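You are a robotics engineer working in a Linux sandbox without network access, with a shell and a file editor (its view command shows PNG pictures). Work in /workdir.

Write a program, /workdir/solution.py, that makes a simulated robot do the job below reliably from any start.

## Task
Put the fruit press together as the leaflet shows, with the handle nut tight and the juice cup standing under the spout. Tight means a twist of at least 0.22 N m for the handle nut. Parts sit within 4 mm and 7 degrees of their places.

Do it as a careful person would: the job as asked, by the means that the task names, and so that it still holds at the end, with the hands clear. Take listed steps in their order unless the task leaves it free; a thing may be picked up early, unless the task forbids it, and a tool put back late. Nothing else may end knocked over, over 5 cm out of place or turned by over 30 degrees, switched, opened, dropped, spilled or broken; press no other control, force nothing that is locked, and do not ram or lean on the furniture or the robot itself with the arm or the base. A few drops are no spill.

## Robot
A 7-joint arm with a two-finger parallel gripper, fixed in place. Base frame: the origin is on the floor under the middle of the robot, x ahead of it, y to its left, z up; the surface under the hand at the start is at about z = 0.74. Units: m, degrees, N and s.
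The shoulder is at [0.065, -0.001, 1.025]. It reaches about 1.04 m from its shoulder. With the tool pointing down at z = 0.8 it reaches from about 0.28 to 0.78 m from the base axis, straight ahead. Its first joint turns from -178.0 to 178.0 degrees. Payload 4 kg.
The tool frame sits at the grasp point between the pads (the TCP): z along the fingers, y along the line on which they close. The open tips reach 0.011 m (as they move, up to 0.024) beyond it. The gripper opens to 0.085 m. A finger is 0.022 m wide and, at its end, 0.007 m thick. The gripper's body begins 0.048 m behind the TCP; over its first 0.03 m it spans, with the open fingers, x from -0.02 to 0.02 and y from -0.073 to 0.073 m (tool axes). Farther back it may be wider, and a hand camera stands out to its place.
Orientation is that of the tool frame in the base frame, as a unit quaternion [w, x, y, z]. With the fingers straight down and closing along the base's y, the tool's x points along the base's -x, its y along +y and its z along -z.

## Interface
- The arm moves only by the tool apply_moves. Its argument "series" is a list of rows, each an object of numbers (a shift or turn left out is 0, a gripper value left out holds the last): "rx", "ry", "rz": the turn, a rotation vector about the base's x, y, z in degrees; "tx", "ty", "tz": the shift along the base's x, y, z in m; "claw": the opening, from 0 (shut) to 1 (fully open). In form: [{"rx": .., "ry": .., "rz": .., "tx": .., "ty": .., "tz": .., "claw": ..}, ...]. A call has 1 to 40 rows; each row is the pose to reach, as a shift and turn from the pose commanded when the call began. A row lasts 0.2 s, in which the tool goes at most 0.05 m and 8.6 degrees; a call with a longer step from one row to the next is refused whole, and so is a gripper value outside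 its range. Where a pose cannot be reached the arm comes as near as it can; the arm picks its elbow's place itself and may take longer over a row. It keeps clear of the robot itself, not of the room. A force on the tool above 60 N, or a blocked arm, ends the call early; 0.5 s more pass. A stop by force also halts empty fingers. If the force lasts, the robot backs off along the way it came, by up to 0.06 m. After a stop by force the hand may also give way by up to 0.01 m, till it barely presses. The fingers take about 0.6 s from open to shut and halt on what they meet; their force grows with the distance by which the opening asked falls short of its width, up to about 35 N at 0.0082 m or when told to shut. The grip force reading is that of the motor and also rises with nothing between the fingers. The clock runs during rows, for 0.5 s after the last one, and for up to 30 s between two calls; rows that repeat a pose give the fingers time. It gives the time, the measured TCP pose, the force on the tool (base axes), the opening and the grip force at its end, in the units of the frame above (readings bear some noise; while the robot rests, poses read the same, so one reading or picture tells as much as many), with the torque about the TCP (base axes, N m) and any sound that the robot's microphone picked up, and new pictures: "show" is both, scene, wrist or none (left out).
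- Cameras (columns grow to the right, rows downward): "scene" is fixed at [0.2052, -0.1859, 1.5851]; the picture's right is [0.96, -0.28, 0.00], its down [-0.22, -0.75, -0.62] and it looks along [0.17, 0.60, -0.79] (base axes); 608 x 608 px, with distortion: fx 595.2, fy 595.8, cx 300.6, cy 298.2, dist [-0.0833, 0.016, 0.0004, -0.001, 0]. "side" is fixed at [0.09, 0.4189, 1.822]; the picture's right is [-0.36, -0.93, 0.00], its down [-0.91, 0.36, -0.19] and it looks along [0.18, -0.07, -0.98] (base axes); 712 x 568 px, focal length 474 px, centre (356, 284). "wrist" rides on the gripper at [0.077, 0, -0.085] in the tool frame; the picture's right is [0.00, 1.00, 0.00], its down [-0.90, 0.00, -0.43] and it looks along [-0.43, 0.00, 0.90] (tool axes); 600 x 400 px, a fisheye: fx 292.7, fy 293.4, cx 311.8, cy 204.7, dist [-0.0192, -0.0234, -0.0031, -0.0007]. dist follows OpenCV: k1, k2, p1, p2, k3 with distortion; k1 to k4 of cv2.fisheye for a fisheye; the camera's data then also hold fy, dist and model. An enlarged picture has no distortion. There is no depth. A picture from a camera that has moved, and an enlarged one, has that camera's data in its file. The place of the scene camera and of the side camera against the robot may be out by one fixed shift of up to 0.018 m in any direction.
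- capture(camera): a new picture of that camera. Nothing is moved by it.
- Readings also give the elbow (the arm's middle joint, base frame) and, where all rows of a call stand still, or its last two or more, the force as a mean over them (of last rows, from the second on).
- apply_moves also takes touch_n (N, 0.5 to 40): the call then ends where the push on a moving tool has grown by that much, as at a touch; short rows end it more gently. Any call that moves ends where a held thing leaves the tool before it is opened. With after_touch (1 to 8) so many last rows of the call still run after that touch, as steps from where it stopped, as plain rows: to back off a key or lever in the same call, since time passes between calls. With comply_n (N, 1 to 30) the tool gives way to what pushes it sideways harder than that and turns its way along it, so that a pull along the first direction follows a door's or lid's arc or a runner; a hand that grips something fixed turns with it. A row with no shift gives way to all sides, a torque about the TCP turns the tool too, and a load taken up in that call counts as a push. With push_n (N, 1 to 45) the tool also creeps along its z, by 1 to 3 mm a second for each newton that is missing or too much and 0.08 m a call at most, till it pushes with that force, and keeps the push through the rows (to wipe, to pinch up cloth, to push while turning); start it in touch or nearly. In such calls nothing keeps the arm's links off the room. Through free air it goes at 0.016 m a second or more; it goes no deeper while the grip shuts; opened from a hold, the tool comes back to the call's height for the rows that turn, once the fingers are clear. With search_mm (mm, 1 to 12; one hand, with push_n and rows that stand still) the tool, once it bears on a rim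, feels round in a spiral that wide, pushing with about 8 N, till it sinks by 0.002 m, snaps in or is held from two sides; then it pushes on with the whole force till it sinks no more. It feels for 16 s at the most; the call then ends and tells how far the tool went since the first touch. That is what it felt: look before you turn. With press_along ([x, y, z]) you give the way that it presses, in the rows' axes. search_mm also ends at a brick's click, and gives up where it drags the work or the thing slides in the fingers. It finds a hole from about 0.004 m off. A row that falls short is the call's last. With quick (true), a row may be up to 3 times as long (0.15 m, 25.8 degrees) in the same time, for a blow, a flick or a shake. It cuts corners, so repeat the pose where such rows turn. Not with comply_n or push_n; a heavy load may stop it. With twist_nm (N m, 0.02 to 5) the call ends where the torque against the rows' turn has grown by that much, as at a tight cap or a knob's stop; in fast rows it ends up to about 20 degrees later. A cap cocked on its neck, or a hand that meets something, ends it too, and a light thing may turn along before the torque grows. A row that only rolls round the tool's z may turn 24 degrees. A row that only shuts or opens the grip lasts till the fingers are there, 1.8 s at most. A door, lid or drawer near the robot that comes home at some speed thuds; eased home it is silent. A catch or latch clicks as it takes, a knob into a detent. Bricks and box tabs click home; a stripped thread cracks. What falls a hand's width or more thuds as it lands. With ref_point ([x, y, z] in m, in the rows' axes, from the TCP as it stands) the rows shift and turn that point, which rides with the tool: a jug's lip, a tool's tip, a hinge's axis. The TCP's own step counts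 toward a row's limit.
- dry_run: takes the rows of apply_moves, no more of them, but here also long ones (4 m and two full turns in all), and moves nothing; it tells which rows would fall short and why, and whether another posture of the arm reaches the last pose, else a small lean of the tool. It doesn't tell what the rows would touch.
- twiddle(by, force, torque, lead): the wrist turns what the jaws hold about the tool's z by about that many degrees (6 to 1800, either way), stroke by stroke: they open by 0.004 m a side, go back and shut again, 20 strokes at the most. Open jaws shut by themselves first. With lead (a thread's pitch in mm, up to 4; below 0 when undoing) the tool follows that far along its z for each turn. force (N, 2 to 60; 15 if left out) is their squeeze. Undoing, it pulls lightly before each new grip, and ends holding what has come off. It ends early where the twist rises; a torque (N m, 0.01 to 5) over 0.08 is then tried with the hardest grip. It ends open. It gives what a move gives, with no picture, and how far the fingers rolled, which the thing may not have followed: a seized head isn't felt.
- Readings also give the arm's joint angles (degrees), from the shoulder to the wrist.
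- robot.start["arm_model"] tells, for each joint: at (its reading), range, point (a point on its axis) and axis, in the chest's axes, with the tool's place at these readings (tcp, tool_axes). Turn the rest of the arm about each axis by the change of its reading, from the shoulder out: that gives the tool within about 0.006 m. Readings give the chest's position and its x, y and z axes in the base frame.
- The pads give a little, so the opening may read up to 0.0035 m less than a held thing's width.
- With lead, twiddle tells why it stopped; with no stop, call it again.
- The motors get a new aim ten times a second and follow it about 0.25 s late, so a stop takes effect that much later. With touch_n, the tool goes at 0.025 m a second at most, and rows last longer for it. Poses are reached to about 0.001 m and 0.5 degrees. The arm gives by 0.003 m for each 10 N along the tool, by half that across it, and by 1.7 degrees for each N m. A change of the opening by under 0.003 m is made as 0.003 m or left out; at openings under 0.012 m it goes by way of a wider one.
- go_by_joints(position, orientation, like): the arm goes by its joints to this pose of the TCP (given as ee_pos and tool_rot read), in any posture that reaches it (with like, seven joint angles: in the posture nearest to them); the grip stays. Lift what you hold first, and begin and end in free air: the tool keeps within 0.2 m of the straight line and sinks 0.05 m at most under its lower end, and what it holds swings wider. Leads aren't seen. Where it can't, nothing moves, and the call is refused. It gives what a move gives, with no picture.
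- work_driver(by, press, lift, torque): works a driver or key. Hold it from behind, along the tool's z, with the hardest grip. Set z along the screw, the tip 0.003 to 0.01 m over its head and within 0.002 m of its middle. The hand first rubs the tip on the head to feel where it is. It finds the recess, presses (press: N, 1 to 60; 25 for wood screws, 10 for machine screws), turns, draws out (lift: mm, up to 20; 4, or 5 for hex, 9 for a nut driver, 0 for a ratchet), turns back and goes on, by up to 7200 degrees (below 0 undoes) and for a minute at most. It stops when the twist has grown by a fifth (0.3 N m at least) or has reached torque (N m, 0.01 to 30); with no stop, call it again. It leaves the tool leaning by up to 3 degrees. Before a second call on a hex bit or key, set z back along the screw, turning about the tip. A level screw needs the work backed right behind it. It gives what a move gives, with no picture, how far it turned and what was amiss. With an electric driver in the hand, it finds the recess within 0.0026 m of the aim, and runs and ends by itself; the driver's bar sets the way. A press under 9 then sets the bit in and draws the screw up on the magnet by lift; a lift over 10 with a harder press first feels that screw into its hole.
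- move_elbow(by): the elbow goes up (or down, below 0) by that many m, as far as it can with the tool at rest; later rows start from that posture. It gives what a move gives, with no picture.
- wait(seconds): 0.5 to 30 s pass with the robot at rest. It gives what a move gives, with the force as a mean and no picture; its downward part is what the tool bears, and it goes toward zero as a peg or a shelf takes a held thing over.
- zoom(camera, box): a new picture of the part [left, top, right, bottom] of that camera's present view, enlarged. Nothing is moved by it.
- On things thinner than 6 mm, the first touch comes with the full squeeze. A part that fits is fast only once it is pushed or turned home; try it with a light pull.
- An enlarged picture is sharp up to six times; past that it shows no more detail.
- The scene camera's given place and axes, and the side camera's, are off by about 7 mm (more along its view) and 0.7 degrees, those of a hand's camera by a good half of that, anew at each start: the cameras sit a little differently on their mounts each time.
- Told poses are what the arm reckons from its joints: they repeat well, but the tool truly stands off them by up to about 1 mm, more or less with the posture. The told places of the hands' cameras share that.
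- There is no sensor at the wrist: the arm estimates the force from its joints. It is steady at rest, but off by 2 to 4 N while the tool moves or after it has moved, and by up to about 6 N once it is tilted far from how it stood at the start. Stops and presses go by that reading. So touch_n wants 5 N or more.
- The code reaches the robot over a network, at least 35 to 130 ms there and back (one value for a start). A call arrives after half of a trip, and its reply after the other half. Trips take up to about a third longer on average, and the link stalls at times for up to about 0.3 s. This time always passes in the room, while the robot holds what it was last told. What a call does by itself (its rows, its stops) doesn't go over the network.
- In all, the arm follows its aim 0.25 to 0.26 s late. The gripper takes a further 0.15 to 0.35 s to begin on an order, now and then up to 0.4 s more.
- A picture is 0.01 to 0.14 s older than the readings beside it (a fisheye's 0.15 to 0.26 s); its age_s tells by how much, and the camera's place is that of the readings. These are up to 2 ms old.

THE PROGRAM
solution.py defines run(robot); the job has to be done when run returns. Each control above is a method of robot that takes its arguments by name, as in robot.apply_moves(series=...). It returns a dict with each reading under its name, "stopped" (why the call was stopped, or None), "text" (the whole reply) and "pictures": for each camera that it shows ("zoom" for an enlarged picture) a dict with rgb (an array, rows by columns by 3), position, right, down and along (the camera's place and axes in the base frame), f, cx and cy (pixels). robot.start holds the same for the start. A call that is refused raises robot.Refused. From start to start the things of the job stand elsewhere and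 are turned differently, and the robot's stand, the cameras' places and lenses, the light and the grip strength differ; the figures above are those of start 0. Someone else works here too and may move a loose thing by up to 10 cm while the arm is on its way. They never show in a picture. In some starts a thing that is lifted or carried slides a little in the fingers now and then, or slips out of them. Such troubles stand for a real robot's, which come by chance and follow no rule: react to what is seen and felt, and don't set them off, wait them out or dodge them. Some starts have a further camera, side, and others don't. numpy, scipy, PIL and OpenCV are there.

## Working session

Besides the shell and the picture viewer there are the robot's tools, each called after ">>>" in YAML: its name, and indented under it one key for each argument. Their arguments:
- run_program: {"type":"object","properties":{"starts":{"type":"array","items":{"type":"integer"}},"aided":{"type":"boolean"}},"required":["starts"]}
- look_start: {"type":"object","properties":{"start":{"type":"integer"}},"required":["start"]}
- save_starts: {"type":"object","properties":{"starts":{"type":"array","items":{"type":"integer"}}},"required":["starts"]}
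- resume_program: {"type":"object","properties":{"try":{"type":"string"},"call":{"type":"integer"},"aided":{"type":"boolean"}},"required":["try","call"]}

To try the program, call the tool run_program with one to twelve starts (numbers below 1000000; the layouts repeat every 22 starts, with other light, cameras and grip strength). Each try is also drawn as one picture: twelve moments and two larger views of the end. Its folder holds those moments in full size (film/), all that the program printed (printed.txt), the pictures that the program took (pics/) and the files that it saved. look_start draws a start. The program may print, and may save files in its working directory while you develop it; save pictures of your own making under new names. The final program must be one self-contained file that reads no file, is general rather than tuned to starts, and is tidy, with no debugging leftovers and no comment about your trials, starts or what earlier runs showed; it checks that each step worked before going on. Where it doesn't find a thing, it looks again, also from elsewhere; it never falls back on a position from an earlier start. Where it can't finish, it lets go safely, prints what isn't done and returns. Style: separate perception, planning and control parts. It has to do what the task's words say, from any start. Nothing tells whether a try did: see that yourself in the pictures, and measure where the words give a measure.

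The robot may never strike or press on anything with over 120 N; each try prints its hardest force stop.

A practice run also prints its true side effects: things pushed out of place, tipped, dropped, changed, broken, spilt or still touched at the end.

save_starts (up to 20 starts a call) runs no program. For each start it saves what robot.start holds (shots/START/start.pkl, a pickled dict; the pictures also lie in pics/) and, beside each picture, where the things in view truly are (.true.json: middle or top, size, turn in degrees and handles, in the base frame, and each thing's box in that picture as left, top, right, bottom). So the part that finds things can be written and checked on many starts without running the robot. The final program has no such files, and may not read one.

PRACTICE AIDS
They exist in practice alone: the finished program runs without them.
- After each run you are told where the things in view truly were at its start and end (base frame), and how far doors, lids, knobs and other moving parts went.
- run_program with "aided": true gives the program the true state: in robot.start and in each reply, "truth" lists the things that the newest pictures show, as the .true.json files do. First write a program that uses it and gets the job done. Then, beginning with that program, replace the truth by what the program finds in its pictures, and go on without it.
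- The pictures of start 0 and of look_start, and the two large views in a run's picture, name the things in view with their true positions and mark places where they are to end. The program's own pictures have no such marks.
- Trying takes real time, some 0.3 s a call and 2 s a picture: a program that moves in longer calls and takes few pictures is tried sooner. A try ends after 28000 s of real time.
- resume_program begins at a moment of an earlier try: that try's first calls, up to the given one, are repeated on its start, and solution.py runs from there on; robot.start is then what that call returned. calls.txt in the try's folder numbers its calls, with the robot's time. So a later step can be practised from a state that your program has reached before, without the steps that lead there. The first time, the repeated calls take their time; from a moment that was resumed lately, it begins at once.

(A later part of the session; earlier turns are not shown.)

```bash
cd /workdir; cat src/c_vision.py; cat build.sh exp.sh
```

```text
# ======================================================================================
# Perception: pictures, and fitting the models' edges to them
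# ======================================================================================

def camera_pose(picture):
    axes = np.array([picture["right"], picture["down"], picture["along"]], float).T
    return frame(Rotation.from_matrix(axes).as_matrix(), picture["position"])


class View:
    """An undistorted picture with the pose of its camera and of the hand in front of it."""

    def __init__(self, picture, mount=np.eye(4), tool=None, gap=OPEN_GAP):
        self.told, self.mount, self.tool, self.gap = camera_pose(picture), mount, tool, gap
        self.focal, self.centre = picture["f"], np.array([picture["cx"], picture["cy"]], float)
        lab = cv2.cvtColor(np.asarray(picture["rgb"], np.float32) / 255, cv2.COLOR_RGB2Lab)
        self.lab = cv2.GaussianBlur(lab, (0, 0), 0.9)
        self.size = np.array(lab.shape[1::-1])
        self._fields = {}

    @property
    def pose(self):
        return self.told @ self.mount

    @property
    def eye(self):
        return self.pose[:3, 3]

    @cached_property
    def hand(self):
        """The hand's boxes that can hide something from its own camera."""
        return [] if self.tool is None else [b.at(self.tool) for b in hand_boxes(round(self.gap / MM))[:-6]]

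    def project(self, points, pose=None):
        local = moved(inverse(self.pose if pose is None else pose), points)
        return local[..., :2] / np.maximum(local[..., 2:], 1e-3) * self.focal + self.centre

    def contains(self, pixels, border=4):
        return ((pixels > border) & (pixels < self.size - 1 - border)).all(-1)

    def on_level(self, pixel, z):
        way = self.pose[:3, :3] @ np.r_[(pixel - self.centre) / self.focal, 1.0]
        return self.eye + way * (z - self.eye[2]) / way[2]

    def pixel_size(self, point):
        return moved(inverse(self.pose), point)[2] / self.focal

    def sample(self, image, pixels, method=cv2.INTER_LINEAR):
        pixels = np.asarray(pixels, np.float32)
        return cv2.remap(image, pixels[..., 0], pixels[..., 1], method)

    def edge_normals(self, edges):
        pixels = self.project(edges[..., :3])
        along = unit(self.project(edges[..., :3] + 1e-4 * edges[..., 3:]) - pixels)
        return pixels, along[..., ::-1] * [-1.0, 1.0]

    @cached_property
    def _gradients(self):
        return [cv2.Sobel(self.lab, cv2.CV_32F, *order, ksize=3) / 8 for order in ((1, 0), (0, 1))]

    @cached_property
    def faint(self):
        """The contrast of an edge that stands just clear of the picture's grain."""
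        dx, dy = self._gradients
        return max(3 * float(np.percentile(np.sqrt((dx ** 2 + dy ** 2).sum(2))[::3, ::3], 40)), 1.0)

    def edge_field(self, blur):
        """Thinned edges as cosine and sine of twice their direction, spread over blur pixels."""
        if not self._fields:
            dx, dy = self._gradients
            cos, sin = (dx * dx - dy * dy).sum(2), 2 * (dx * dy).sum(2)
            power = np.hypot(cos, sin) + 1e-9
            angle = np.arctan2(sin, cos) / 2
            grid = np.stack(np.meshgrid(*map(np.arange, self.size)), -1)
            across = np.stack([np.cos(angle), np.sin(angle)], -1)
            ridge = (power >= self.sample(power, grid + across)) & (power > self.sample(power, grid - across))
            self._fields[0] = np.stack([cos, sin], -1) * (ridge / (power + (1.5 * self.faint) ** 2))[..., None]
        if blur not in self._fields:
            self._fields[blur] = cv2.GaussianBlur(self._fields[0], (0, 0), blur) * np.float32(2.2 * blur)
        return self._fields[blur]

    def find_edges(self, pixels, normals, reach):
        """For each pixel the offset along its normal to the likeliest edge, and that edge's weight."""
        offsets = np.arange(-reach - 1.5, reach + 1.6, 0.5)
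        rays = pixels[:, None] + offsets[:, None] * normals[:, None]
        aside = (normals[:, ::-1] * [-1.0, 1.0])[:, None]
        colours = sum(self.sample(self.lab, rays + k * aside, cv2.INTER_CUBIC) for k in (-2, 0, 2)) / 3
        slope = np.linalg.norm(colours[:, 2:] - colours[:, :-2], axis=2)
        before, here, after = slope[:, :-2], slope[:, 1:-1], slope[:, 2:]
        weight = here ** 2 / (here ** 2 + self.faint ** 2) * ((here > before) & (here >= after))
        best = (weight * here ** 0.25 * np.exp(-(offsets[2:-2] / reach) ** 2)).argmax(1)
        pick = np.arange(len(pixels)), best
        bend = np.minimum(before[pick] - 2 * here[pick] + after[pick], -1e-6)
        between = np.clip(0.5 * (before[pick] - after[pick]) / bend, -0.5, 0.5)
        return offsets[2:-2][best] + 0.5 * between, weight[pick]


@dataclass
class Fit:
    pose: np.ndarray
    support: float          # share of the edges in sight that the pictures bear out
    weakest: float = 0.0    # that share among the edges that run in the worst direction
    seen: float = 0.0       # number of edge points in sight, for each picture


def spread(level=0.0, height=0.0, tilt=0.0, yaw=0.0):
    """Standard deviations of a pose along and about its own axes, from mm and degrees."""
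    return np.r_[np.array([level, level, height]) * MM, np.radians([tilt, tilt, yaw])] + 1e-6


def visible_edges(shape, pose, view, blockers):
    """The shape's edge points, in its own frame, that the view can show."""
    eye = moved(inverse(pose), view.eye)
    edges = shape.outline(eye)
    edges = edges[view.contains(view.project(moved(pose, edges[:, :3])))]
    points = moved(pose, edges[:, :3])
    hidden = np.zeros(len(edges), bool)
    for solid in shape.solids:
        hidden |= solid.cuts(edges[:, :3], eye, -0.4 * MM)
    for solid in view.hand + list(blockers):
        hidden |= solid.cuts(points, view.eye, 0.8 * MM)
    return edges[~hidden]


def agreement(view, edges, poses, blur):
    """How well the edges lie on the picture's, for each of many poses."""
    placed = np.einsum("hij,nkj->hnki", poses[:, :3, :3], edges.reshape(-1, 2, 3))
    placed[:, :, 0] += poses[:, None, :3, 3]
    pixels, normals = view.edge_normals(placed.reshape(len(poses), -1, 6))
    found = view.sample(view.edge_field(blur), pixels)
    x, y = normals[..., 0], normals[..., 1]
    return (found[..., 0] * (x * x - y * y) + found[..., 1] * 2 * x * y).sum(1)


def search(shape, guess, views, scatter, blockers, keep):
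    """The few most promising poses round a guess, by a narrowing random search."""
    random = np.random.default_rng(0)
    sights = [(view, visible_edges(shape, guess, view, blockers)) for view in views]
    sights = [(view, edges[::len(edges) // 160 + 1]) for view, edges in sights if len(edges)]
    if not sights:
        return [guess]
    stride = max(scatter[:3].max(), MM) / min(view.pixel_size(moved(guess, shape.pivot)) for view in views)
    elite = np.zeros((1, 6))
    for scale in (1.0, 0.4, 0.15, 0.06):
        changes = elite[np.arange(900) % len(elite)]
        changes[len(elite):] += random.normal(size=(900 - len(elite), 6)) * scatter * scale
        local = np.tile(np.eye(4), (len(changes), 1, 1))
        local[:, :3, :3] = Rotation.from_rotvec(changes[:, 3:]).as_matrix()
        local[:, :3, 3] = changes[:, :3] + shape.pivot - local[:, :3, :3] @ shape.pivot
        blur = 1.5 * 2 ** int(np.clip(round(np.log2(stride * scale / 4.5)), 0, 3))
        scores = sum(agreement(view, edges, guess @ local, blur) for view, edges in sights)
        order = list(np.argsort(-scores)[:200])
        chosen = []
        while order and len(chosen) < 24:
            chosen.append(order[0])
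            apart = np.linalg.norm((changes[order] - changes[order[0]]) / scatter, axis=1)
            order = [index for index, gap in zip(order, apart) if gap > max(scale, 0.25)]
        elite = changes[chosen]
    return [nudged(guess, change, shape.pivot) for change in elite[:keep]]


def match(shape, pose, view, blockers, reach):
    """The visible edge points with the picture's edges next to them: points, pixels, normals, weights."""
    edges = visible_edges(shape, pose, view, blockers)
    if not len(edges):
        return edges[:, :3], np.zeros((0, 2)), np.zeros((0, 2)), np.zeros(0)
    pixels, normals = view.edge_normals(moved_edges(pose, edges))
    offsets, weights = view.find_edges(pixels, normals, reach)
    return edges[:, :3], pixels + offsets[:, None] * normals, normals, weights


def misfit(view, matches, pose, camera=None):
    points, pixels, normals, _ = matches
    return ((view.project(moved(pose, points), camera) - pixels) * normals).sum(1)


def settle(residuals, weights, start, scatter, tolerance):
    """Robust least squares, with a prior that keeps the unknowns near zero."""
    values = start.copy()
    # Points on one edge err together, so all of them count as a few dozen measurements.
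    trust = 40.0 / max(weights.sum(), 40.0) / 0.35 ** 2
    errors = residuals(values)
    slopes = np.array([(residuals(values + step) - errors) / 1e-5 for step in 1e-5 * np.eye(len(values))]).T
    for _ in range(5):
        left = errors + slopes @ (values - start)
        weighted = slopes.T * (trust * weights / (1 + (left / tolerance) ** 2) ** 2)
        values -= np.linalg.solve(weighted @ slopes + np.diag(scatter ** -2.0), weighted @ left + values / scatter ** 2)
    return values


def assess(shape, pose, views, blockers=()):
    borne, normals = np.zeros(0), np.zeros((0, 2))
    for view in views:
        matches = match(shape, pose, view, blockers, 2.0)
        allowed = max(1.0, 0.3 * MM / view.pixel_size(moved(pose, shape.pivot)))
        borne = np.r_[borne, matches[3] * np.exp(-(misfit(view, matches, pose) / allowed) ** 2)]
        normals = np.r_[normals, matches[2]]
    shares = np.linalg.eigvals(np.linalg.solve(normals.T @ normals + np.eye(2), normals.T * borne @ normals))
    return Fit(pose, float(borne.sum() / max(len(borne), 25)), float(shares.real.min()), len(borne) / len(views))


def polish(shape, start, guess, views, scatter, blockers):
    """Pull the edges from the start pose onto those of the pictures; the guess is the prior."""
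    local = inverse(guess) @ start
    change = np.r_[moved(local, shape.pivot) - shape.pivot, Rotation.from_matrix(local[:3, :3]).as_rotvec()]
    for reach in (5.0, 3.0, 2.0):
        found = [match(shape, nudged(guess, change, shape.pivot), view, blockers, reach) for view in views]

        def residuals(values):
            pose = nudged(guess, values, shape.pivot)
            return np.concatenate([misfit(view, matches, pose) for view, matches in zip(views, found)])

        change = settle(residuals, np.concatenate([m[3] for m in found]), change, scatter, 0.6 * reach)
    return assess(shape, nudged(guess, change, shape.pivot), views, blockers)


def locate(shape, guess, views, scatter, blockers=(), tries=3):
    """The pose near the guess at which the shape's edges fit the pictures best."""
    if not shape.period:
        scatter = np.r_[scatter[:5], 1e-6]
    starts = search(shape, guess, views, scatter, blockers, tries)
    fits = [polish(shape, start, guess, views, scatter, blockers) for start in starts]
    fit = max(fits, key=lambda fit: fit.support * fit.seen ** 0.3)
    if len(views) == 1:
        return fit
    # The arm stands a little off its readings, so the last view has the last word.
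    return locate(shape, fit.pose, views[-1:], np.minimum(scatter, spread(0.7, 0.5, 0.3, 0.4)), blockers, tries=2)


def best_yaw(shape, pose, view, count=1):
    """The pose turned about its axis to where the shape agrees best with the picture."""
    edges = shape.outline(moved(inverse(pose), view.eye))
    poses = np.array([pose @ turn("z", yaw) for yaw in np.arange(0.0, shape.period, 1.5)])
    scores = agreement(view, edges, poses, 1.5)
    peaks = np.flatnonzero((scores >= np.roll(scores, 1)) & (scores >= np.roll(scores, -1)))
    return list(poses[peaks[np.argsort(-scores[peaks])[:count]]])


def calibrate(views, poses):
    """The wrist camera's true seat and the base's pose, from the base as each view alone shows it."""
    guess, values = poses[0], np.zeros(12)
    scatter = np.r_[spread(20, 20, 0.15, 5), spread(6, 6, 0.6, 0.6)]
    mounts = [view.mount for view in views]
    for reach in (2.0, 3.0, 2.0, 2.0):
        found = [match(BASE, pose, view, (), reach) for view, pose in zip(views, poses)]

        def residuals(trial):
            pose, mount = nudged(guess, trial[:6]), nudged(np.eye(4), trial[6:])
            return np.concatenate([misfit(view, m, pose, view.told @ mount) for view, m in zip(views, found)])

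        for tolerance in (30.0, 5.0, 1.5):
            values = settle(residuals, np.concatenate([m[3] for m in found]), values, scatter, tolerance)
        poses = [nudged(guess, values[:6])] * len(views)
        for view in views:
            view.mount = nudged(np.eye(4), values[6:])
    mount, support = views[0].mount, min(assess(BASE, poses[0], [view]).support for view in views)
    for view, before in zip(views, mounts):
        view.mount = before
    return mount, Fit(poses[0], support)


class TopView:
    """A picture redrawn as seen from straight above, for sliding a part's outline across it."""
    CELL, MARGIN = 1.25 * MM, 80

    def __init__(self, view, middle, radius):
        self.view, self.middle, self.count = view, middle, int(radius / self.CELL)
        line_of_cells = np.arange(-self.count - self.MARGIN, self.count + self.MARGIN + 1) * self.CELL
        self.grid = np.stack(np.meshgrid(line_of_cells, line_of_cells), -1) + self.middle[:2]
        self._layers = {}

    @classmethod
    def whole(cls, view, level):
        middle = view.on_level(view.size / 2, level)
        return cls(view, middle, 0.7 * min(view.size[0] * view.pixel_size(middle), 0.6))

    def layer(self, z):
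        if z not in self._layers:
            pixels = self.view.project(np.dstack([self.grid, np.full(self.grid.shape[:2], z)]))
            self._layers[z] = cv2.split(self.view.sample(self.view.edge_field(2.0), pixels))
        return self._layers[z]

    def scores(self, edges):
        """Mean agreement of the edges (x and y from the part's middle, z as it is) at every cell."""
        _, normals = self.view.edge_normals(edges + np.r_[self.middle[:2], 0, 0, 0, 0])
        side = 2 * self.count + 1
        total = np.zeros((side, side), np.float32)
        for point, (x, y) in zip(edges, normals):
            column, row = np.round(point[:2] / self.CELL).astype(int) + self.MARGIN
            for layer, factor in zip(self.layer(2 * round(point[2] / 2, 3)), (x * x - y * y, 2 * x * y)):
                total = cv2.scaleAdd(layer[row:row + side, column:column + side], factor, total)
        return total / len(edges)

    def spot(self, edges, poses, count):
        """The best places for the edges when they lie in one of the given poses, shifted sideways."""
        stack = np.array([self.scores(moved_edges(pose, edges)) for pose in poses])
        best = stack.max(0)
        rows, columns = np.nonzero((best >= cv2.dilate(best, np.ones((13, 13)))) & (best > 0.12))
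        order = np.argsort(-best[rows, columns])[:count]
        return [(best[r, c], shift(*self.grid[r + self.MARGIN, c + self.MARGIN]) @ poses[stack[:, r, c].argmax()])
                for r, c in zip(rows[order], columns[order])]

#!/bin/bash
# build.sh [final | resume-state-file]
cd /workdir
if [ "$1" = final ]; then cat src/[a-y]_*.py > solution.py
else cat src/[a-z]_*.py > solution.py
  [ -n "$1" ] && sed -i "s#^RESUME = None#RESUME = '$1'#" solution.py
fi
python3 -m py_compile solution.py && wc -l solution.py
#!/bin/bash
# exp.sh state.pkl experiment.py : dev build whose run() is the experiment
cd /workdir; ./build.sh "$1" >/dev/null; cat "$2" >> solution.py; python3 -m py_compile solution.py && echo ok
```

```bash
cd /workdir; cat src/d_find.py
```

```text
# ======================================================================================
# Perception: finding things, and keeping track of them
# ======================================================================================

TABLE_GUESS = 0.74
CONVINCING = 0.45       # support above which a fit near an expected pose is believed

TINTS = {
    "": lambda light, a, b: True,
    "red": lambda light, a, b: (a > 16) & (a > 0.9 * b) & (b > 0),
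    "warm": lambda light, a, b: (a > -0.08 * light) & (a < 0.8 * b) & (b > 4),
    "grey": lambda light, a, b: (np.abs(a) < 7) & (b < 11),
    "pale": lambda light, a, b: (light > 35) & (a > -0.09 * light) & (b < 0.12 * light),
}


def tinted(tint, lab):
    return TINTS[tint](*np.moveaxis(lab, -1, 0))


@dataclass(eq=False)
class Item:
    shape: Shape
    pose: np.ndarray
    quality: float = 1.0
    missed: list = field(default_factory=list)      # tool poses from which gripping it has failed

    @property
    def centre(self):
        return moved(self.pose, self.shape.middle)

    @property
    def hull(self):
        return moved(self.pose, self.shape.hull)

    @property
    def solids(self):
        return [solid.at(self.pose) for solid in self.shape.solids]

    def descriptions(self):
        """Its pose and, for a stave that lies, the same with the other end as the top."""
        end_for_end = self.pose @ shift(z=self.shape.height) @ turn("y", 180.0)
        return [self.pose, end_for_end] if self.shape is STAVE and tilt(self.pose) > 30.0 else [self.pose]

    def overlaps(self, other):
        return np.linalg.norm(self.centre - other.centre) < 0.8 * (self.shape.radius + other.shape.radius)


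def red_pan(view, table):
    """Roughly where the press's red pan stands, or None if the view shows no such patch."""
    count, _, stats, middles = cv2.connectedComponentsWithStats(tinted("red", view.lab).astype(np.uint8))
    if count < 2:
        return None
    largest = stats[1:, cv2.CC_STAT_AREA].argmax() + 1
    point = view.on_level(middles[largest], table + PAN_FLOOR)
    return point if stats[largest, cv2.CC_STAT_AREA] * view.pixel_size(point) ** 2 > (60 * MM) ** 2 else None


def spot_base(view, table, mounted=()):
    """The best fit of the press base anywhere in the view; mounted are the solids on it, in its frame."""
    rims = np.vstack(BASE.edges[:2])[::2]
    guesses = [guess for _, pose in TopView.whole(view, table + PAN_FLOOR).spot(rims, [shift(z=table)], 1)
               for guess in best_yaw(BASE, pose, view, 4)]
    fits = [locate(BASE, guess, [view], spread(3, 6, 0.3, 2), [solid.at(guess) for solid in mounted], tries=1)
            for guess in guesses]
    return max(fits, key=lambda fit: fit.support, default=Fit(np.eye(4), 0.0))


def top_outline(shape, pose):
    """Some of the edges that show from straight above. The ring's slots are left out, so any turn of it will do."""
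    if shape is RING:
        return np.vstack(shape.edges[:2])[::2]
    eye = moved(inverse(pose), pose[:3, 3] + UP)
    edges = shape.outline(eye)
    shown = ~np.any([solid.cuts(edges[:, :3], eye, -0.4 * MM) for solid in shape.solids], axis=0)
    edges = edges[shown & (moved(pose, edges[:, :3])[:, 2] > moved(pose, shape.hull)[:, 2].min() + 3 * MM)]
    return edges[::len(edges) // 80 + 1]


def standing(shape):
    """The turns in which a part is looked for when it stands upright."""
    return [turn("z", yaw) for yaw in np.arange(0.0, 1.0 if shape is RING else shape.period or 1.0, 9.0)]


def toppled(shape):
    """Sets of turns in which a part may lie or lean after a fall; those of one set differ in yaw alone."""
    if shape is STAVE:
        slopes = [(turn("y", 90.0 - rise) @ turn("z", roll), np.arange(0.0, 360.0 if rise else 180.0, 7.5))
                  for rise in (0.0, 20.0, 42.0, 65.0) for roll in (0.0, 90.0)]
    else:
        slopes = [(turn("y", slope), np.arange(0.0, 360.0, 30.0)) for slope in (18.0, 40.0)]
    return [[turn("z", yaw) @ slope for yaw in yaws] for slope, yaws in slopes]


def sightings(top, shape, turns, level, count):
    """Where the top view suggests the part, resting at the level in one of the turns: (score, item) pairs."""
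    poses = [shape.resting(rotation, level) for rotation in turns]
    return [(score, Item(shape, pose)) for score, pose in top.spot(top_outline(shape, poses[0]), poses, count)]


def judge(shape, fit, view):
    """How credible a fit is: by its edges, by how much of it shows and by its colour."""
    pixels = view.project(moved(fit.pose, shape.pivot + 0.85 * (shape.edges[0][::3, :3] - shape.pivot)))
    colour = np.median(view.sample(view.lab, pixels[None])[0], axis=0)
    shown = min(fit.seen / (0.4 * len(shape.outline(moved(inverse(fit.pose), view.eye)))), 1.0)
    return (fit.support + fit.weakest) / 2 * shown * (1.0 if tinted(shape.tint, colour) else 0.6)


def examine(item, view, scatter, blockers):
    """The sighting fitted to the view, with its quality."""
    shape = item.shape
    guess = best_yaw(shape, item.pose, view)[0] if shape is RING else item.pose
    fit = locate(shape, guess, [view], scatter, blockers, tries=1)
    return Item(shape, fit.pose, judge(shape, fit, view))


def detect(view, shapes, level, blockers=()):
    """The parts of the given shapes that the view shows standing at about that level."""
    top, found = TopView.whole(view, level + 0.02), []
    candidates = [pair for shape in shapes for pair in sightings(top, shape, standing(shape), level, 2 * KIT[shape] + 1)]
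    for score, item in sorted(candidates, key=lambda pair: -pair[0]):
        if score > 0.3 and not any(item.overlaps(other) and other.quality > 0.75 for other in found):
            found.append(examine(item, view, spread(2, 2, 0.5, 5) if item.shape is STAVE else spread(2, 4, 5, 5), blockers))
    return [item for item in found if item.quality > 0.5 and abs(item.hull[:, 2].min() - level) < 14 * MM]


def detect_fallen(view, shape, world):
    """Where the view may show a part that has fallen, in any pose and also on the press; the likeliest first."""
    table, press = TopView.whole(view, world.table + 0.02), TopView(view, world.base.centre, BASE.radius)
    floors = [(table, 4 * MM), (table, 20 * MM)]
    if view.contains(view.project(world.base.centre)):
        floors += [(press, level) for level in (76 * MM, 92 * MM, 150 * MM)]
    candidates = [pair for (top, level), turns in product(floors, [standing(shape), *toppled(shape)])
                  for pair in sightings(top, shape, turns, world.table + level, 2 + KIT[shape])]
    candidates = [item for _, item in sorted(candidates, key=lambda pair: -pair[0]) if world.has_room_for(item, 4 * MM)]
    found = [examine(item, view, spread(3, 3, 6, 6), world.blockers(item.centre)) for item in candidates[:14]]
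    return sorted((item for item in found if item.quality > 0.5 and world.has_room_for(item, 4 * MM)),
                  key=lambda item: -item.quality)


def relocate(item, views, blockers, slack):
    """A known part's fit, within some mm of slack: it rests flat unless a tilted pose fits clearly better."""
    shape, side = item.shape, nearest_axis(item.pose[2, :3])
    flat = swung(item.pose, item.pose[:3, :3] @ side, UP, item.centre)
    scatter = np.r_[np.full(3, slack * MM), np.radians(1.4 * slack * np.abs(side) + 0.05)]
    fit = locate(shape, flat, views, scatter, blockers)
    if fit.support < 0.78:
        tilted = locate(shape, item.pose, views, spread(slack, slack, 1.7 * slack, 1.4 * slack), blockers)
        return tilted if tilted.support > fit.support + 0.06 else fit
    return fit


def locate_held(shape, grip, view):
    """The fit of a part that the tool was last known to hold at the grip pose, in the part's frame."""
    near, far = spread(1.2, 1.2, 2.5, 2), spread(4, 5, 9, 5)
    if shape is STAVE:      # with its faces flat on the pads it can only slide and swivel between them
        across = nearest_axis(grip[:3, 1])
        grip = shift(*across * (across @ (shape.middle - grip[:3, 3]))) @ swung(grip, grip[:3, 1], across, grip[:3, 3])
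        fixed = np.r_[across != 0, across == 0]
        near, far = (np.where(fixed, spread(0.3, 0.3, 0.8, 0.8), scatter) for scatter in (near, far))
    guess = view.tool @ inverse(grip)
    fit = locate(shape, guess, [view], near)
    if fit.support < 0.7:
        slid = locate(shape, guess, [view], far)
        return slid if slid.support > fit.support + 0.05 else fit
    return fit


def find_leaflet(views, guess):
    """The leaflet's solid, placed where it covers the most pale pixels; None if it isn't in the views."""
    across, along = np.meshgrid(np.linspace(-1.15, 1.15, 16), np.linspace(-1.2, 1.0, 14))
    points = moved(LEAFLET.pose, np.c_[0 * across.ravel(), across.ravel(), along.ravel()] * LEAFLET.half)
    signs = np.where(np.maximum(np.abs(across), np.abs(along)).ravel() <= 1.0, 1.0, -1.0)
    masks = [cv2.blur(np.where(tinted("pale", view.lab), 1.0, -1.0).astype(np.float32), (15, 15)) for view in views]
    random, best, score = np.random.default_rng(0), guess, 0.0
    for scale in (1.0, 0.4, 0.15, 0.05):
        trials = [nudged(best, change) for change in random.normal(size=(400, 6)) * spread(100, 0, 0, 15) * scale]
        placed = np.array([moved(pose, points) for pose in trials])
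        scores = sum(view.sample(mask, view.project(placed).clip(-9, 9999)) @ signs for view, mask in zip(views, masks))
        if scores.max() > score:
            best, score = trials[scores.argmax()], scores.max()
    return LEAFLET.at(best) if score > 0.2 * len(points) else None


class World:
    """What the robot believes about the table."""

    def __init__(self, base_pose):
        self.table = base_pose[2, 3]
        self.base = Item(BASE, levelled(base_pose, self.table))
        self.mounted, self.loose = [], []
        self.fixtures = []      # solids that are no parts: the leaflet and the rack
        self.vacated = []       # parts as they lay before they were picked up

    def anchor(self, shape):
        return next(item for item in [self.base] + self.mounted if item.shape is shape)

    def move_press(self, anchor, pose):
        """One part of the press has been seen at this pose; the rest goes with it."""
        change = pose @ inverse(anchor.pose)
        for item in [self.base] + self.mounted:
            item.pose = rigid(change @ item.pose)

    def level_press(self):
        self.move_press(self.base, levelled(self.base.pose, self.table))

    def loose_parts(self, shape):
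        return [item for item in self.loose if item.shape is shape]

    def merge(self, found):
        """Take in sightings. Where they clash, or there are too many of a kind, the more credible stay."""
        candidates, self.loose = self.loose + found, []
        for item in sorted(candidates, key=lambda item: -item.quality):
            taken = any(item.overlaps(other) for other in self.loose)
            if not taken and len(self.loose_parts(item.shape)) < KIT[item.shape]:
                self.loose.append(item)

    def has_room_for(self, item, slack):
        """Whether a part can be where it seems to be: above the table, and not inside anything known."""
        points = moved(item.pose, item.shape.cloud[::5])
        inside = np.any([points[:, 2] < self.table - slack]
                        + [solid.cuts(points, points, -slack / 2) for solid in self.blockers(item.centre)], axis=0)
        twin = any(other.shape is item.shape and np.linalg.norm(other.centre - item.centre) < 14 * MM
                   for other in self.mounted + self.loose)
        return inside.mean() < 0.12 and not twin

    def others(self, point, radius, without):
        items = [item for item in [self.base] + self.mounted + self.loose
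                 if np.linalg.norm((item.centre - point)[:2]) < radius + 2 * item.shape.radius]
        return [item for item in items if without is None or not np.allclose(item.centre, without.centre)]

    def blockers(self, point, without=None):
        """The solids that may hide something at the point from a camera above."""
        return [solid for item in self.others(point, 0.1, without) for solid in item.solids]

    def cloud(self, point, without=None):
        """Points on everything that a hand working at the point might hit."""
        points = [moved(item.pose, item.shape.cloud) for item in self.others(point, 0.3, without)]
        points = np.vstack(points + [solid.surface(6 * MM) for solid in self.fixtures] + [np.zeros((0, 3))])
        return points[np.linalg.norm(points - point, axis=1) < 0.38]
```

```bash
cd /workdir; cat src/e_reach.py src/f_plan.py
```

```text
# ======================================================================================
# Planning: where the arm can go
# ======================================================================================

class Reach:
    """The arm with its elbow straight up, the posture in which all the work is done."""

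    def __init__(self, start):
        model = start["arm_model"]
        chest = frame(np.array(start["chest axes"]).T, start["chest position"])
        joints, tcp = moved(chest, np.array(model["point"])), moved(chest, np.array(model["tcp"]))
        self.shoulder = np.r_[joints[0, :2], joints[1, 2]]
        self.upper, self.fore, self.hand = np.linalg.norm(np.diff([*joints[1::2], tcp], axis=0), axis=1)
        self.limits = np.array(model["range"])
        self.longest = self.upper + self.fore - 14 * MM      # from shoulder to wrist, with a slight bend left

    def azimuth(self, point):
        return bearing(point - self.shoulder)

    def radius(self, point):
        return np.linalg.norm((point - self.shoulder)[:2])

    def point(self, azimuth, radius, z):
        return np.r_[(self.shoulder + radius * compass(azimuth))[:2], z]

    def wrist(self, tool):
        return tool[:3, 3] - self.hand * tool[:3, 2]

    def posture(self, tool):
        """The seven joint angles, with the elbow stretched out if the pose is too far."""
        arm = self.wrist(tool) - self.shoulder
        bend = np.arccos(np.clip((arm @ arm - self.upper ** 2 - self.fore ** 2) / (2 * self.upper * self.fore), -1, 1))
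        slack = np.arctan2(self.fore * np.sin(bend), self.upper + self.fore * np.cos(bend))
        lift, bend = angle_between(arm, UP) - np.degrees(slack), np.degrees(bend)
        hand = inverse(turn("z", bearing(arm)) @ turn("y", lift + bend)) @ tool
        roll, pitch, spin = -bearing(hand[:2, 2]), tilt(hand), 180.0 - bearing([-hand[2, 0], hand[2, 1]])
        if abs(roll) > 90.0:
            roll, pitch, spin = roll + 180.0, -pitch, spin + 180.0
        return np.array([bearing(arm), lift, 0.0, bend, wrapped(roll), pitch, wrapped(spin)])

    def strain(self, tool):
        """About 0 for an easy pose, about 1 for one near the arm's limits, infinite beyond them."""
        angles = self.posture(tool)
        spare = self.longest - np.linalg.norm(self.wrist(tool) - self.shoulder)
        leeway = min((angles - self.limits[:, 0]).min(), (self.limits[:, 1] - angles).min())
        if spare < -10 * MM or leeway < 6.0 or abs(angles[6]) > 150.0:
            return np.inf
        stretch = max(1 - spare / (30 * MM), 0.0) ** 2 + max(-spare / (5 * MM), 0.0)
        return stretch + (angles[6] / 150.0) ** 4 + (angles[5] / 100.0) ** 8 + 2.0 * (angles[5] < 0.0)

    def within(self, tool):
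        """The pose drawn in toward the robot, at the same height, as far as the arm needs."""
        arm = self.wrist(tool) - self.shoulder
        excess = np.linalg.norm(arm[:2]) - np.sqrt(max(self.longest ** 2 - arm[2] ** 2, 0.01))
        return shift(*(-max(excess, 0.0) * compass(bearing(arm)))) @ tool

    def arc(self, start, goal):
        """Poses round the robot from start to goal; the camera side never turns to face the robot."""
        def polar(pose):
            azimuth = self.azimuth(pose[:3, 3])
            yaw = heading(pose)
            return np.r_[azimuth, self.radius(pose[:3, 3]), pose[2, 3], wrapped(yaw - azimuth),
                         (turn("z", -yaw) @ pose)[:3, 2]]

        def pose_at(values):
            rotation = turn("z", values[0] + values[3]) @ tilt_to(values[4:]) @ pointing_down(0.0, 0.0)
            return self.within(frame(rotation[:3, :3], self.point(*values[:3])))

        corners = [start, *map(pose_at, np.linspace(polar(start), polar(goal), 121)[1:-1]), goal]
        effort = np.cumsum([max(distance(a, b) / (35 * MM), turn_between(a, b) / 7.0)
                            for a, b in zip(corners, corners[1:])])
        marks = np.searchsorted(effort, steps(0.0, effort[-1], 0.8)[1:-1])
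        corners = [start, *(corners[mark + 1] for mark in marks), goal]
        return corners[1:]


SIGHT_LEAN = 13.0       # lean at which the middle of the field above the fingers lies straight below


def viewpoint(eye, point, azimuth, seat):
    """The tool pose that puts the wrist camera at the eye, looking at the point."""
    rotation = (tilt_to(point - eye) @ pointing_down(azimuth, SIGHT_LEAN))[:3, :3]
    return frame(rotation, eye - rotation @ seat[:3, 3])


# ======================================================================================
# Planning: the leaflet's steps, and how to hold each part for them
# ======================================================================================

@dataclass(eq=False)
class Step:
    shape: Shape
    seats: list             # where the part may end, in the anchor's frame
    entry: float            # how far above its seat it meets what guides it
    anchor: Shape = BASE    # the part of the press that the seats belong to; None for the table
    spin: bool = True       # whether it may end turned any way
    drop: float = 0.0       # how far it may slide down by itself where the hand can't follow
    slide: float = 0.0      # from how far in front of its seat it comes in sideways
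    twist: float = 0.0      # how far it is turned clockwise into a thread before it is let go


def leaflet_steps():
    def on_spindle(shape, level, **options):
        return Step(shape, [shift(z=level)], SPINDLE_TOP - level, **options)

    first_slot = shift(x=SLOT_RADIUS, z=SLOT_FLOOR) @ turn("z", 90.0)
    slots = [turn("z", 360.0 / SLOT_COUNT * k) @ first_slot for k in range(SLOT_COUNT)]
    return [Step(RING, [shift(z=PAN_FLOOR)], PIN_TOP - PAN_FLOOR, spin=False),
            on_spindle(DISC, STACK[0], drop=45 * MM),
            *(Step(STAVE, [slot], RING.height - SLOT_FLOOR, RING, spin=False) for slot in slots),
            Step(HOOP, [shift(z=SLOT_FLOOR + STAVE.height - HOOP_SKIRT)], HOOP_SKIRT, RING),
            on_spindle(PLATE, STACK[1], drop=25 * MM),
            *(on_spindle(SPACER, level, drop=15 * MM) for level in STACK[2:5]),
            on_spindle(WASHER, STACK[5], drop=8 * MM),
            on_spindle(NUT, SPINDLE_TOP - THREAD_LEAD_IN, twist=80.0),
            Step(CUP, [shift(*CUP_MARK)], 0.0, slide=22 * MM)]


PICK_ROOM, RELEASE_ROOM = 14 * MM, 8 * MM       # by so much the jaws stand wider than the part
LOOK_BACK = 70 * MM                             # so far at least the hand stands back to look at a part
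LEANS = (0, 10, 20, 27, 35, 45, -15, -25, -33)  # of the tool, toward its camera side
GREATEST_LEAN = 57.0


@dataclass(eq=False)
class Hold:
    pose: np.ndarray        # the tool in the part's frame
    width: float
    depth: float            # how far the pads reach down over the part
    grounded: bool          # whether the tips go right down to what the part lies on
    cost: float
    kind: object            # the same for holds that differ only by a turn of a round part

    @property
    def opening(self):
        return min(self.width + PICK_ROOM, OPEN_GAP)


def pinches(shape, width, lows, azimuths=range(0, 360, 15), offset=0.0, leans=LEANS, rest=np.eye(4), cost=0.0):
    """Holds on two upright faces of a part in its rest pose. The tips come down to the lows; measures in mm.

    The tool leans about the line on which the fingers close, so that the pads lie flat. Each hold
    has the middle of the pads' overlap with the part on the line that they squeeze.
    """
    height, holds = moved(rest, shape.hull)[:, 2].max(), []
    pad = np.stack(np.meshgrid(steps(-11, 11, 1), 0, steps(-37, 0, 1)), -1).reshape(-1, 3) * MM
    pad[:, 2] += tip_reach(width * MM)
    for slant, low, side in product(leans, lows, {offset, -offset}):
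        points = moved(pointing_down(0.0, slant), pad)
        lift = low * MM - points[:, 2].min()
        touching = points[points[:, 2] + lift <= height + MM]
        pose = shift(-touching[:, 0].mean(), side * MM, lift) @ pointing_down(0.0, slant)
        hold = Hold(pose, width * MM, height - low * MM, low < 1.5,
                    cost + (slant / 35) ** 2 + (slant < 0) + 135 / len(touching), object())
        holds += [replace(hold, pose=inverse(rest) @ turn("z", azimuth) @ pose, kind=object() if shape.period else hold.kind)
                  for azimuth in azimuths]
    return holds


def stave_holds():
    """Over the top by the faces or by the edges; for one that lies, from the side or by the ends."""
    holds = pinches(STAVE, 10, [48, 54, 60, 66], [0, 180]) + pinches(STAVE, 24, [54, 60, 66], [90, 270], cost=1.0)
    for roll, width, low in ((0, 10, 6), (90, 24, 1.3), (180, 10, 6), (270, 24, 1.3)):
        rest = STAVE.resting(turn("y", -90.0) @ turn("z", roll), 0.0)
        for along in (0.0, 25 * MM):
            holds += pinches(STAVE, width, [low], [0, 180], leans=(0, 25, 38, 45, 52, -25, -35, -40),
                             rest=shift(x=along) @ rest, cost=2.0 if along else 3.0)
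        holds += pinches(STAVE, 73, [low], [90, 270], leans=(0, 20, 35, 45, -25), rest=rest, cost=4.0)
    return holds


@lru_cache(maxsize=None)
def holds_for(shape):
    return stave_holds() if shape is STAVE else pinches(shape, **{
        RING: dict(width=21.6, lows=[2], offset=52.9),
        HOOP: dict(width=16.3, lows=[3, 6], offset=54.55),
        DISC: dict(width=28, lows=[7.5, 11]),
        PLATE: dict(width=34, lows=[14.5, 18, 21]),
        SPACER: dict(width=47, lows=[2.5, 6, 9]),
        WASHER: dict(width=42, lows=[1.3]),
        NUT: dict(width=30.4, lows=[6], azimuths=[-30, -15, 0, 15, 30, 150, 165, 180, 195, 210]),
        CUP: dict(width=51.5, lows=[20, 28]),
    }[shape])


@dataclass
class Plan:
    step: Step
    hold: Hold
    seat: np.ndarray        # in the anchor's frame, turned the way that the part will end
    drop: float
    cost: float


@lru_cache(maxsize=None)
def hand_arrays(gap_mm):
    boxes = hand_boxes(gap_mm)
    return (np.array([inverse(b.pose) for b in boxes]), np.array([b.half for b in boxes]),
            np.array([b.corners for b in boxes]))


def crowding(tool, gap, cloud, table):
    """0 if every box of the hand has room, more as they come near something, infinite if one hits it."""
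    inverses, halves, corners = hand_arrays(round(gap / MM))
    room = moved(tool, corners)[..., 2].min(1) - table + 2 * MM
    points = moved(inverse(tool), cloud)
    points = points[((points > corners.min((0, 1)) - 0.01) & (points < corners.max((0, 1)) + 0.01)).all(1)]
    if len(points):
        outside = np.abs(points @ inverses[:, :3, :3].transpose(0, 2, 1) + inverses[:, None, :3, 3]) - halves[:, None]
        room = np.minimum(room, np.sqrt((outside.clip(min=0.0) ** 2).sum(2).min(1)))
    wanted = np.where(np.arange(len(room)) < 2, 4 * MM, 8 * MM)
    return np.inf if room.min() <= 0.0 else float((np.maximum(1 - room / wanted, 0.0) ** 2).sum())


class Planner:
    def __init__(self, world, reach):
        self.world, self.reach = world, reach
        self.ceiling = world.table + SPINDLE_TOP + 30 * MM      # above this nothing stands near the press
        self.area = None

    def mark_area(self):
        """Between the robot and the parts there is surely no wall."""
        points = [self.reach.shoulder, self.world.base.centre] + [item.centre for item in self.world.loose]
        self.area = cv2.convexHull(np.array(points)[:, :2].astype(np.float32))

    def awkwardness(self, tool, retreat=0.16):
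        """How hard the pose and the way back from it are for the arm, and how far the wrist strays."""
        if lean(tool) > GREATEST_LEAN:
            return np.inf
        outside = -cv2.pointPolygonTest(self.area, tuple(map(float, self.reach.wrist(tool)[:2])), True)
        drawn_back = self.reach.within(tool @ shift(z=-retreat))
        return (self.reach.strain(tool) + 0.3 * self.reach.strain(drawn_back)
                + max(outside / 0.06, 0.0) ** 2 + max(lean(tool) - 45.0, 0.0) / 6)

    def anchor_pose(self, step):
        return self.world.anchor(step.anchor).pose if step.anchor else np.eye(4)

    def next_step(self, to_do):
        """The leaflet's next step. The staves go in from the far side, which needs the most room."""
        if to_do[0].shape is not STAVE:
            return to_do[0]
        return max((step for step in to_do if step.shape is STAVE),
                   key=lambda step: self.reach.radius((self.anchor_pose(step) @ step.seats[0])[:3, 3]))

    def lowest(self, tool, load):
        """The height of the lowest point of the hand and of its load, given as points in the tool frame."""
        return moved(tool, np.vstack([*hand_arrays(20)[2], *hand_arrays(85)[2], *load]))[:, 2].min()

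    def aloft(self, tool, load=()):
        """The pose lifted to where it passes over everything."""
        return self.reach.within(raised(tool, max(self.ceiling - self.lowest(tool, load), 0.0)))

    def standoff(self, tool, load=()):
        """The pose drawn back along the fingers to that height, where the camera has the place in view."""
        back = max((self.ceiling - self.lowest(tool, load)) / -tool[2, 2], LOOK_BACK)
        back = min(back, 0.115 / (np.sin(np.radians(lean(tool))) + 0.01))
        return self.aloft(tool @ shift(x=-20 * MM if len(load) else 0.0, z=-back), load)

    def placing(self, step, hold, cloud=None, limit=np.inf):
        """The best way to put down a part that is held so, or None if there is none under the cost limit."""
        anchor, best = self.anchor_pose(step), None
        yaws = np.arange(0.0, 360.0, 18.0) - heading(hold.pose) if step.spin else (0.0, 180.0)
        options = []
        for seat in (seat @ turn("z", yaw) for seat in step.seats for yaw in yaws):
            tool = anchor @ seat @ hold.pose
            cost = self.awkwardness(tool) + self.reach.strain(raised(tool, step.entry + 0.015))
            if step.twist:
                cost += sum(self.awkwardness(anchor @ seat @ turn("z", -share * step.twist) @ hold.pose, LOOK_BACK) / 2
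                            for share in (0.5, 1.0))
            options.append((cost, seat))
        for base_cost, seat in sorted(options, key=lambda option: option[0]):
            tool = anchor @ seat @ hold.pose
            for drop in np.arange(0.0, step.drop + 1e-6, 4 * MM):
                cost = base_cost + drop / (8 * MM)
                if cost >= limit:
                    break
                points = self.world.cloud(tool[:3, 3]) if cloud is None else cloud
                for gap in (hold.width, hold.width + RELEASE_ROOM):
                    cost += crowding(raised(tool, drop), gap, points, self.world.table) / 2 if cost < limit else 0.0
                if cost < limit:
                    best, limit = Plan(step, hold, seat, drop, cost), cost
        return best

    def transfer(self, item, step, present):
        """The best way to take the part from where it lies to the step's seat, or None."""
        world, options = self.world, []
        for hold in holds_for(item.shape):
            tool = item.pose @ hold.pose
            if lean(tool) < GREATEST_LEAN:
                again = sum(turn_between(tool, miss) < 35.0 for miss in item.missed)
                swing = turn_between(present, tool) / 360.0
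                options.append((hold.cost + self.awkwardness(tool) + 3.0 * again + swing, hold))
        around, itself = world.cloud(item.centre, without=item), moved(item.pose, item.shape.cloud)
        at_seat = world.cloud((self.anchor_pose(step) @ step.seats[0])[:3, 3], without=item) if step.anchor else None
        best, limit, placings = None, np.inf, {}
        for cost, hold in sorted(options, key=lambda option: option[0]):
            if cost >= limit:
                break
            if hold.kind not in placings:
                placings[hold.kind] = self.placing(step, hold, at_seat, limit - cost)
            placing = placings[hold.kind]
            if placing is None or cost + placing.cost >= limit:
                continue
            tool = item.pose @ hold.pose
            cost += placing.cost + crowding(tool, hold.opening, np.vstack([around, itself]), world.table)
            if cost < limit and np.isfinite(crowding(tool, hold.width, around, world.table)):
                seat = placing.seat @ turn("z", heading(placing.hold.pose) - heading(hold.pose))
                best, limit = Plan(step, hold, seat, placing.drop, cost), cost
        return best

    def stroke(self, nut):
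        """The best way to turn the nut farther down the spindle in one go, or None."""
        cloud, options = self.world.cloud(nut.centre), []
        for hold in holds_for(NUT):
            costs = []
            while len(costs) < 28 and sum(costs[-1:]) < np.inf:
                costs.append(self.awkwardness(nut.pose @ turn("z", -10.0 * len(costs)) @ hold.pose, LOOK_BACK))
            options += [(max(costs[:count + 1]) + lean(hold.pose) / 25 - count / 8, 10.0 * count, hold)
                        for count in range(1, len(costs))]
        for cost, twist, hold in sorted(options, key=lambda option: option[0]):
            if cost + crowding(nut.pose @ hold.pose, hold.opening, cloud, self.world.table) < np.inf:
                return Plan(Step(NUT, [], 0.0, twist=twist), hold, nut.pose, 0.0, cost)
        return None

    def parkings(self, shape):
        """Steps that set a part down where another has lain, to take it anew: upright, or else lying."""
        world, room = self.world, max(shape.radius, shape.height / 2) + 12 * MM
        spots = [shift(*item.pose[:3, 3]) for item in world.vacated
                 if item.shape is not STAVE and tilt(item.pose) < 2.0 and item.pose[2, 3] < world.table + 11 * MM
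                 and np.linalg.norm(world.cloud(item.centre) - item.centre, axis=1).min(initial=1.0) > room]
        lying = [spot @ shape.resting(turn("z", yaw) @ turn("y", 90.0) @ turn("z", roll), 0.0)
                 for spot, yaw, roll in product(spots, range(0, 360, 20), (0, 90)) if shape is STAVE]
        return [Step(shape, spots, 10 * MM, anchor=None), Step(shape, lying, 10 * MM, anchor=None, spin=False)]
```

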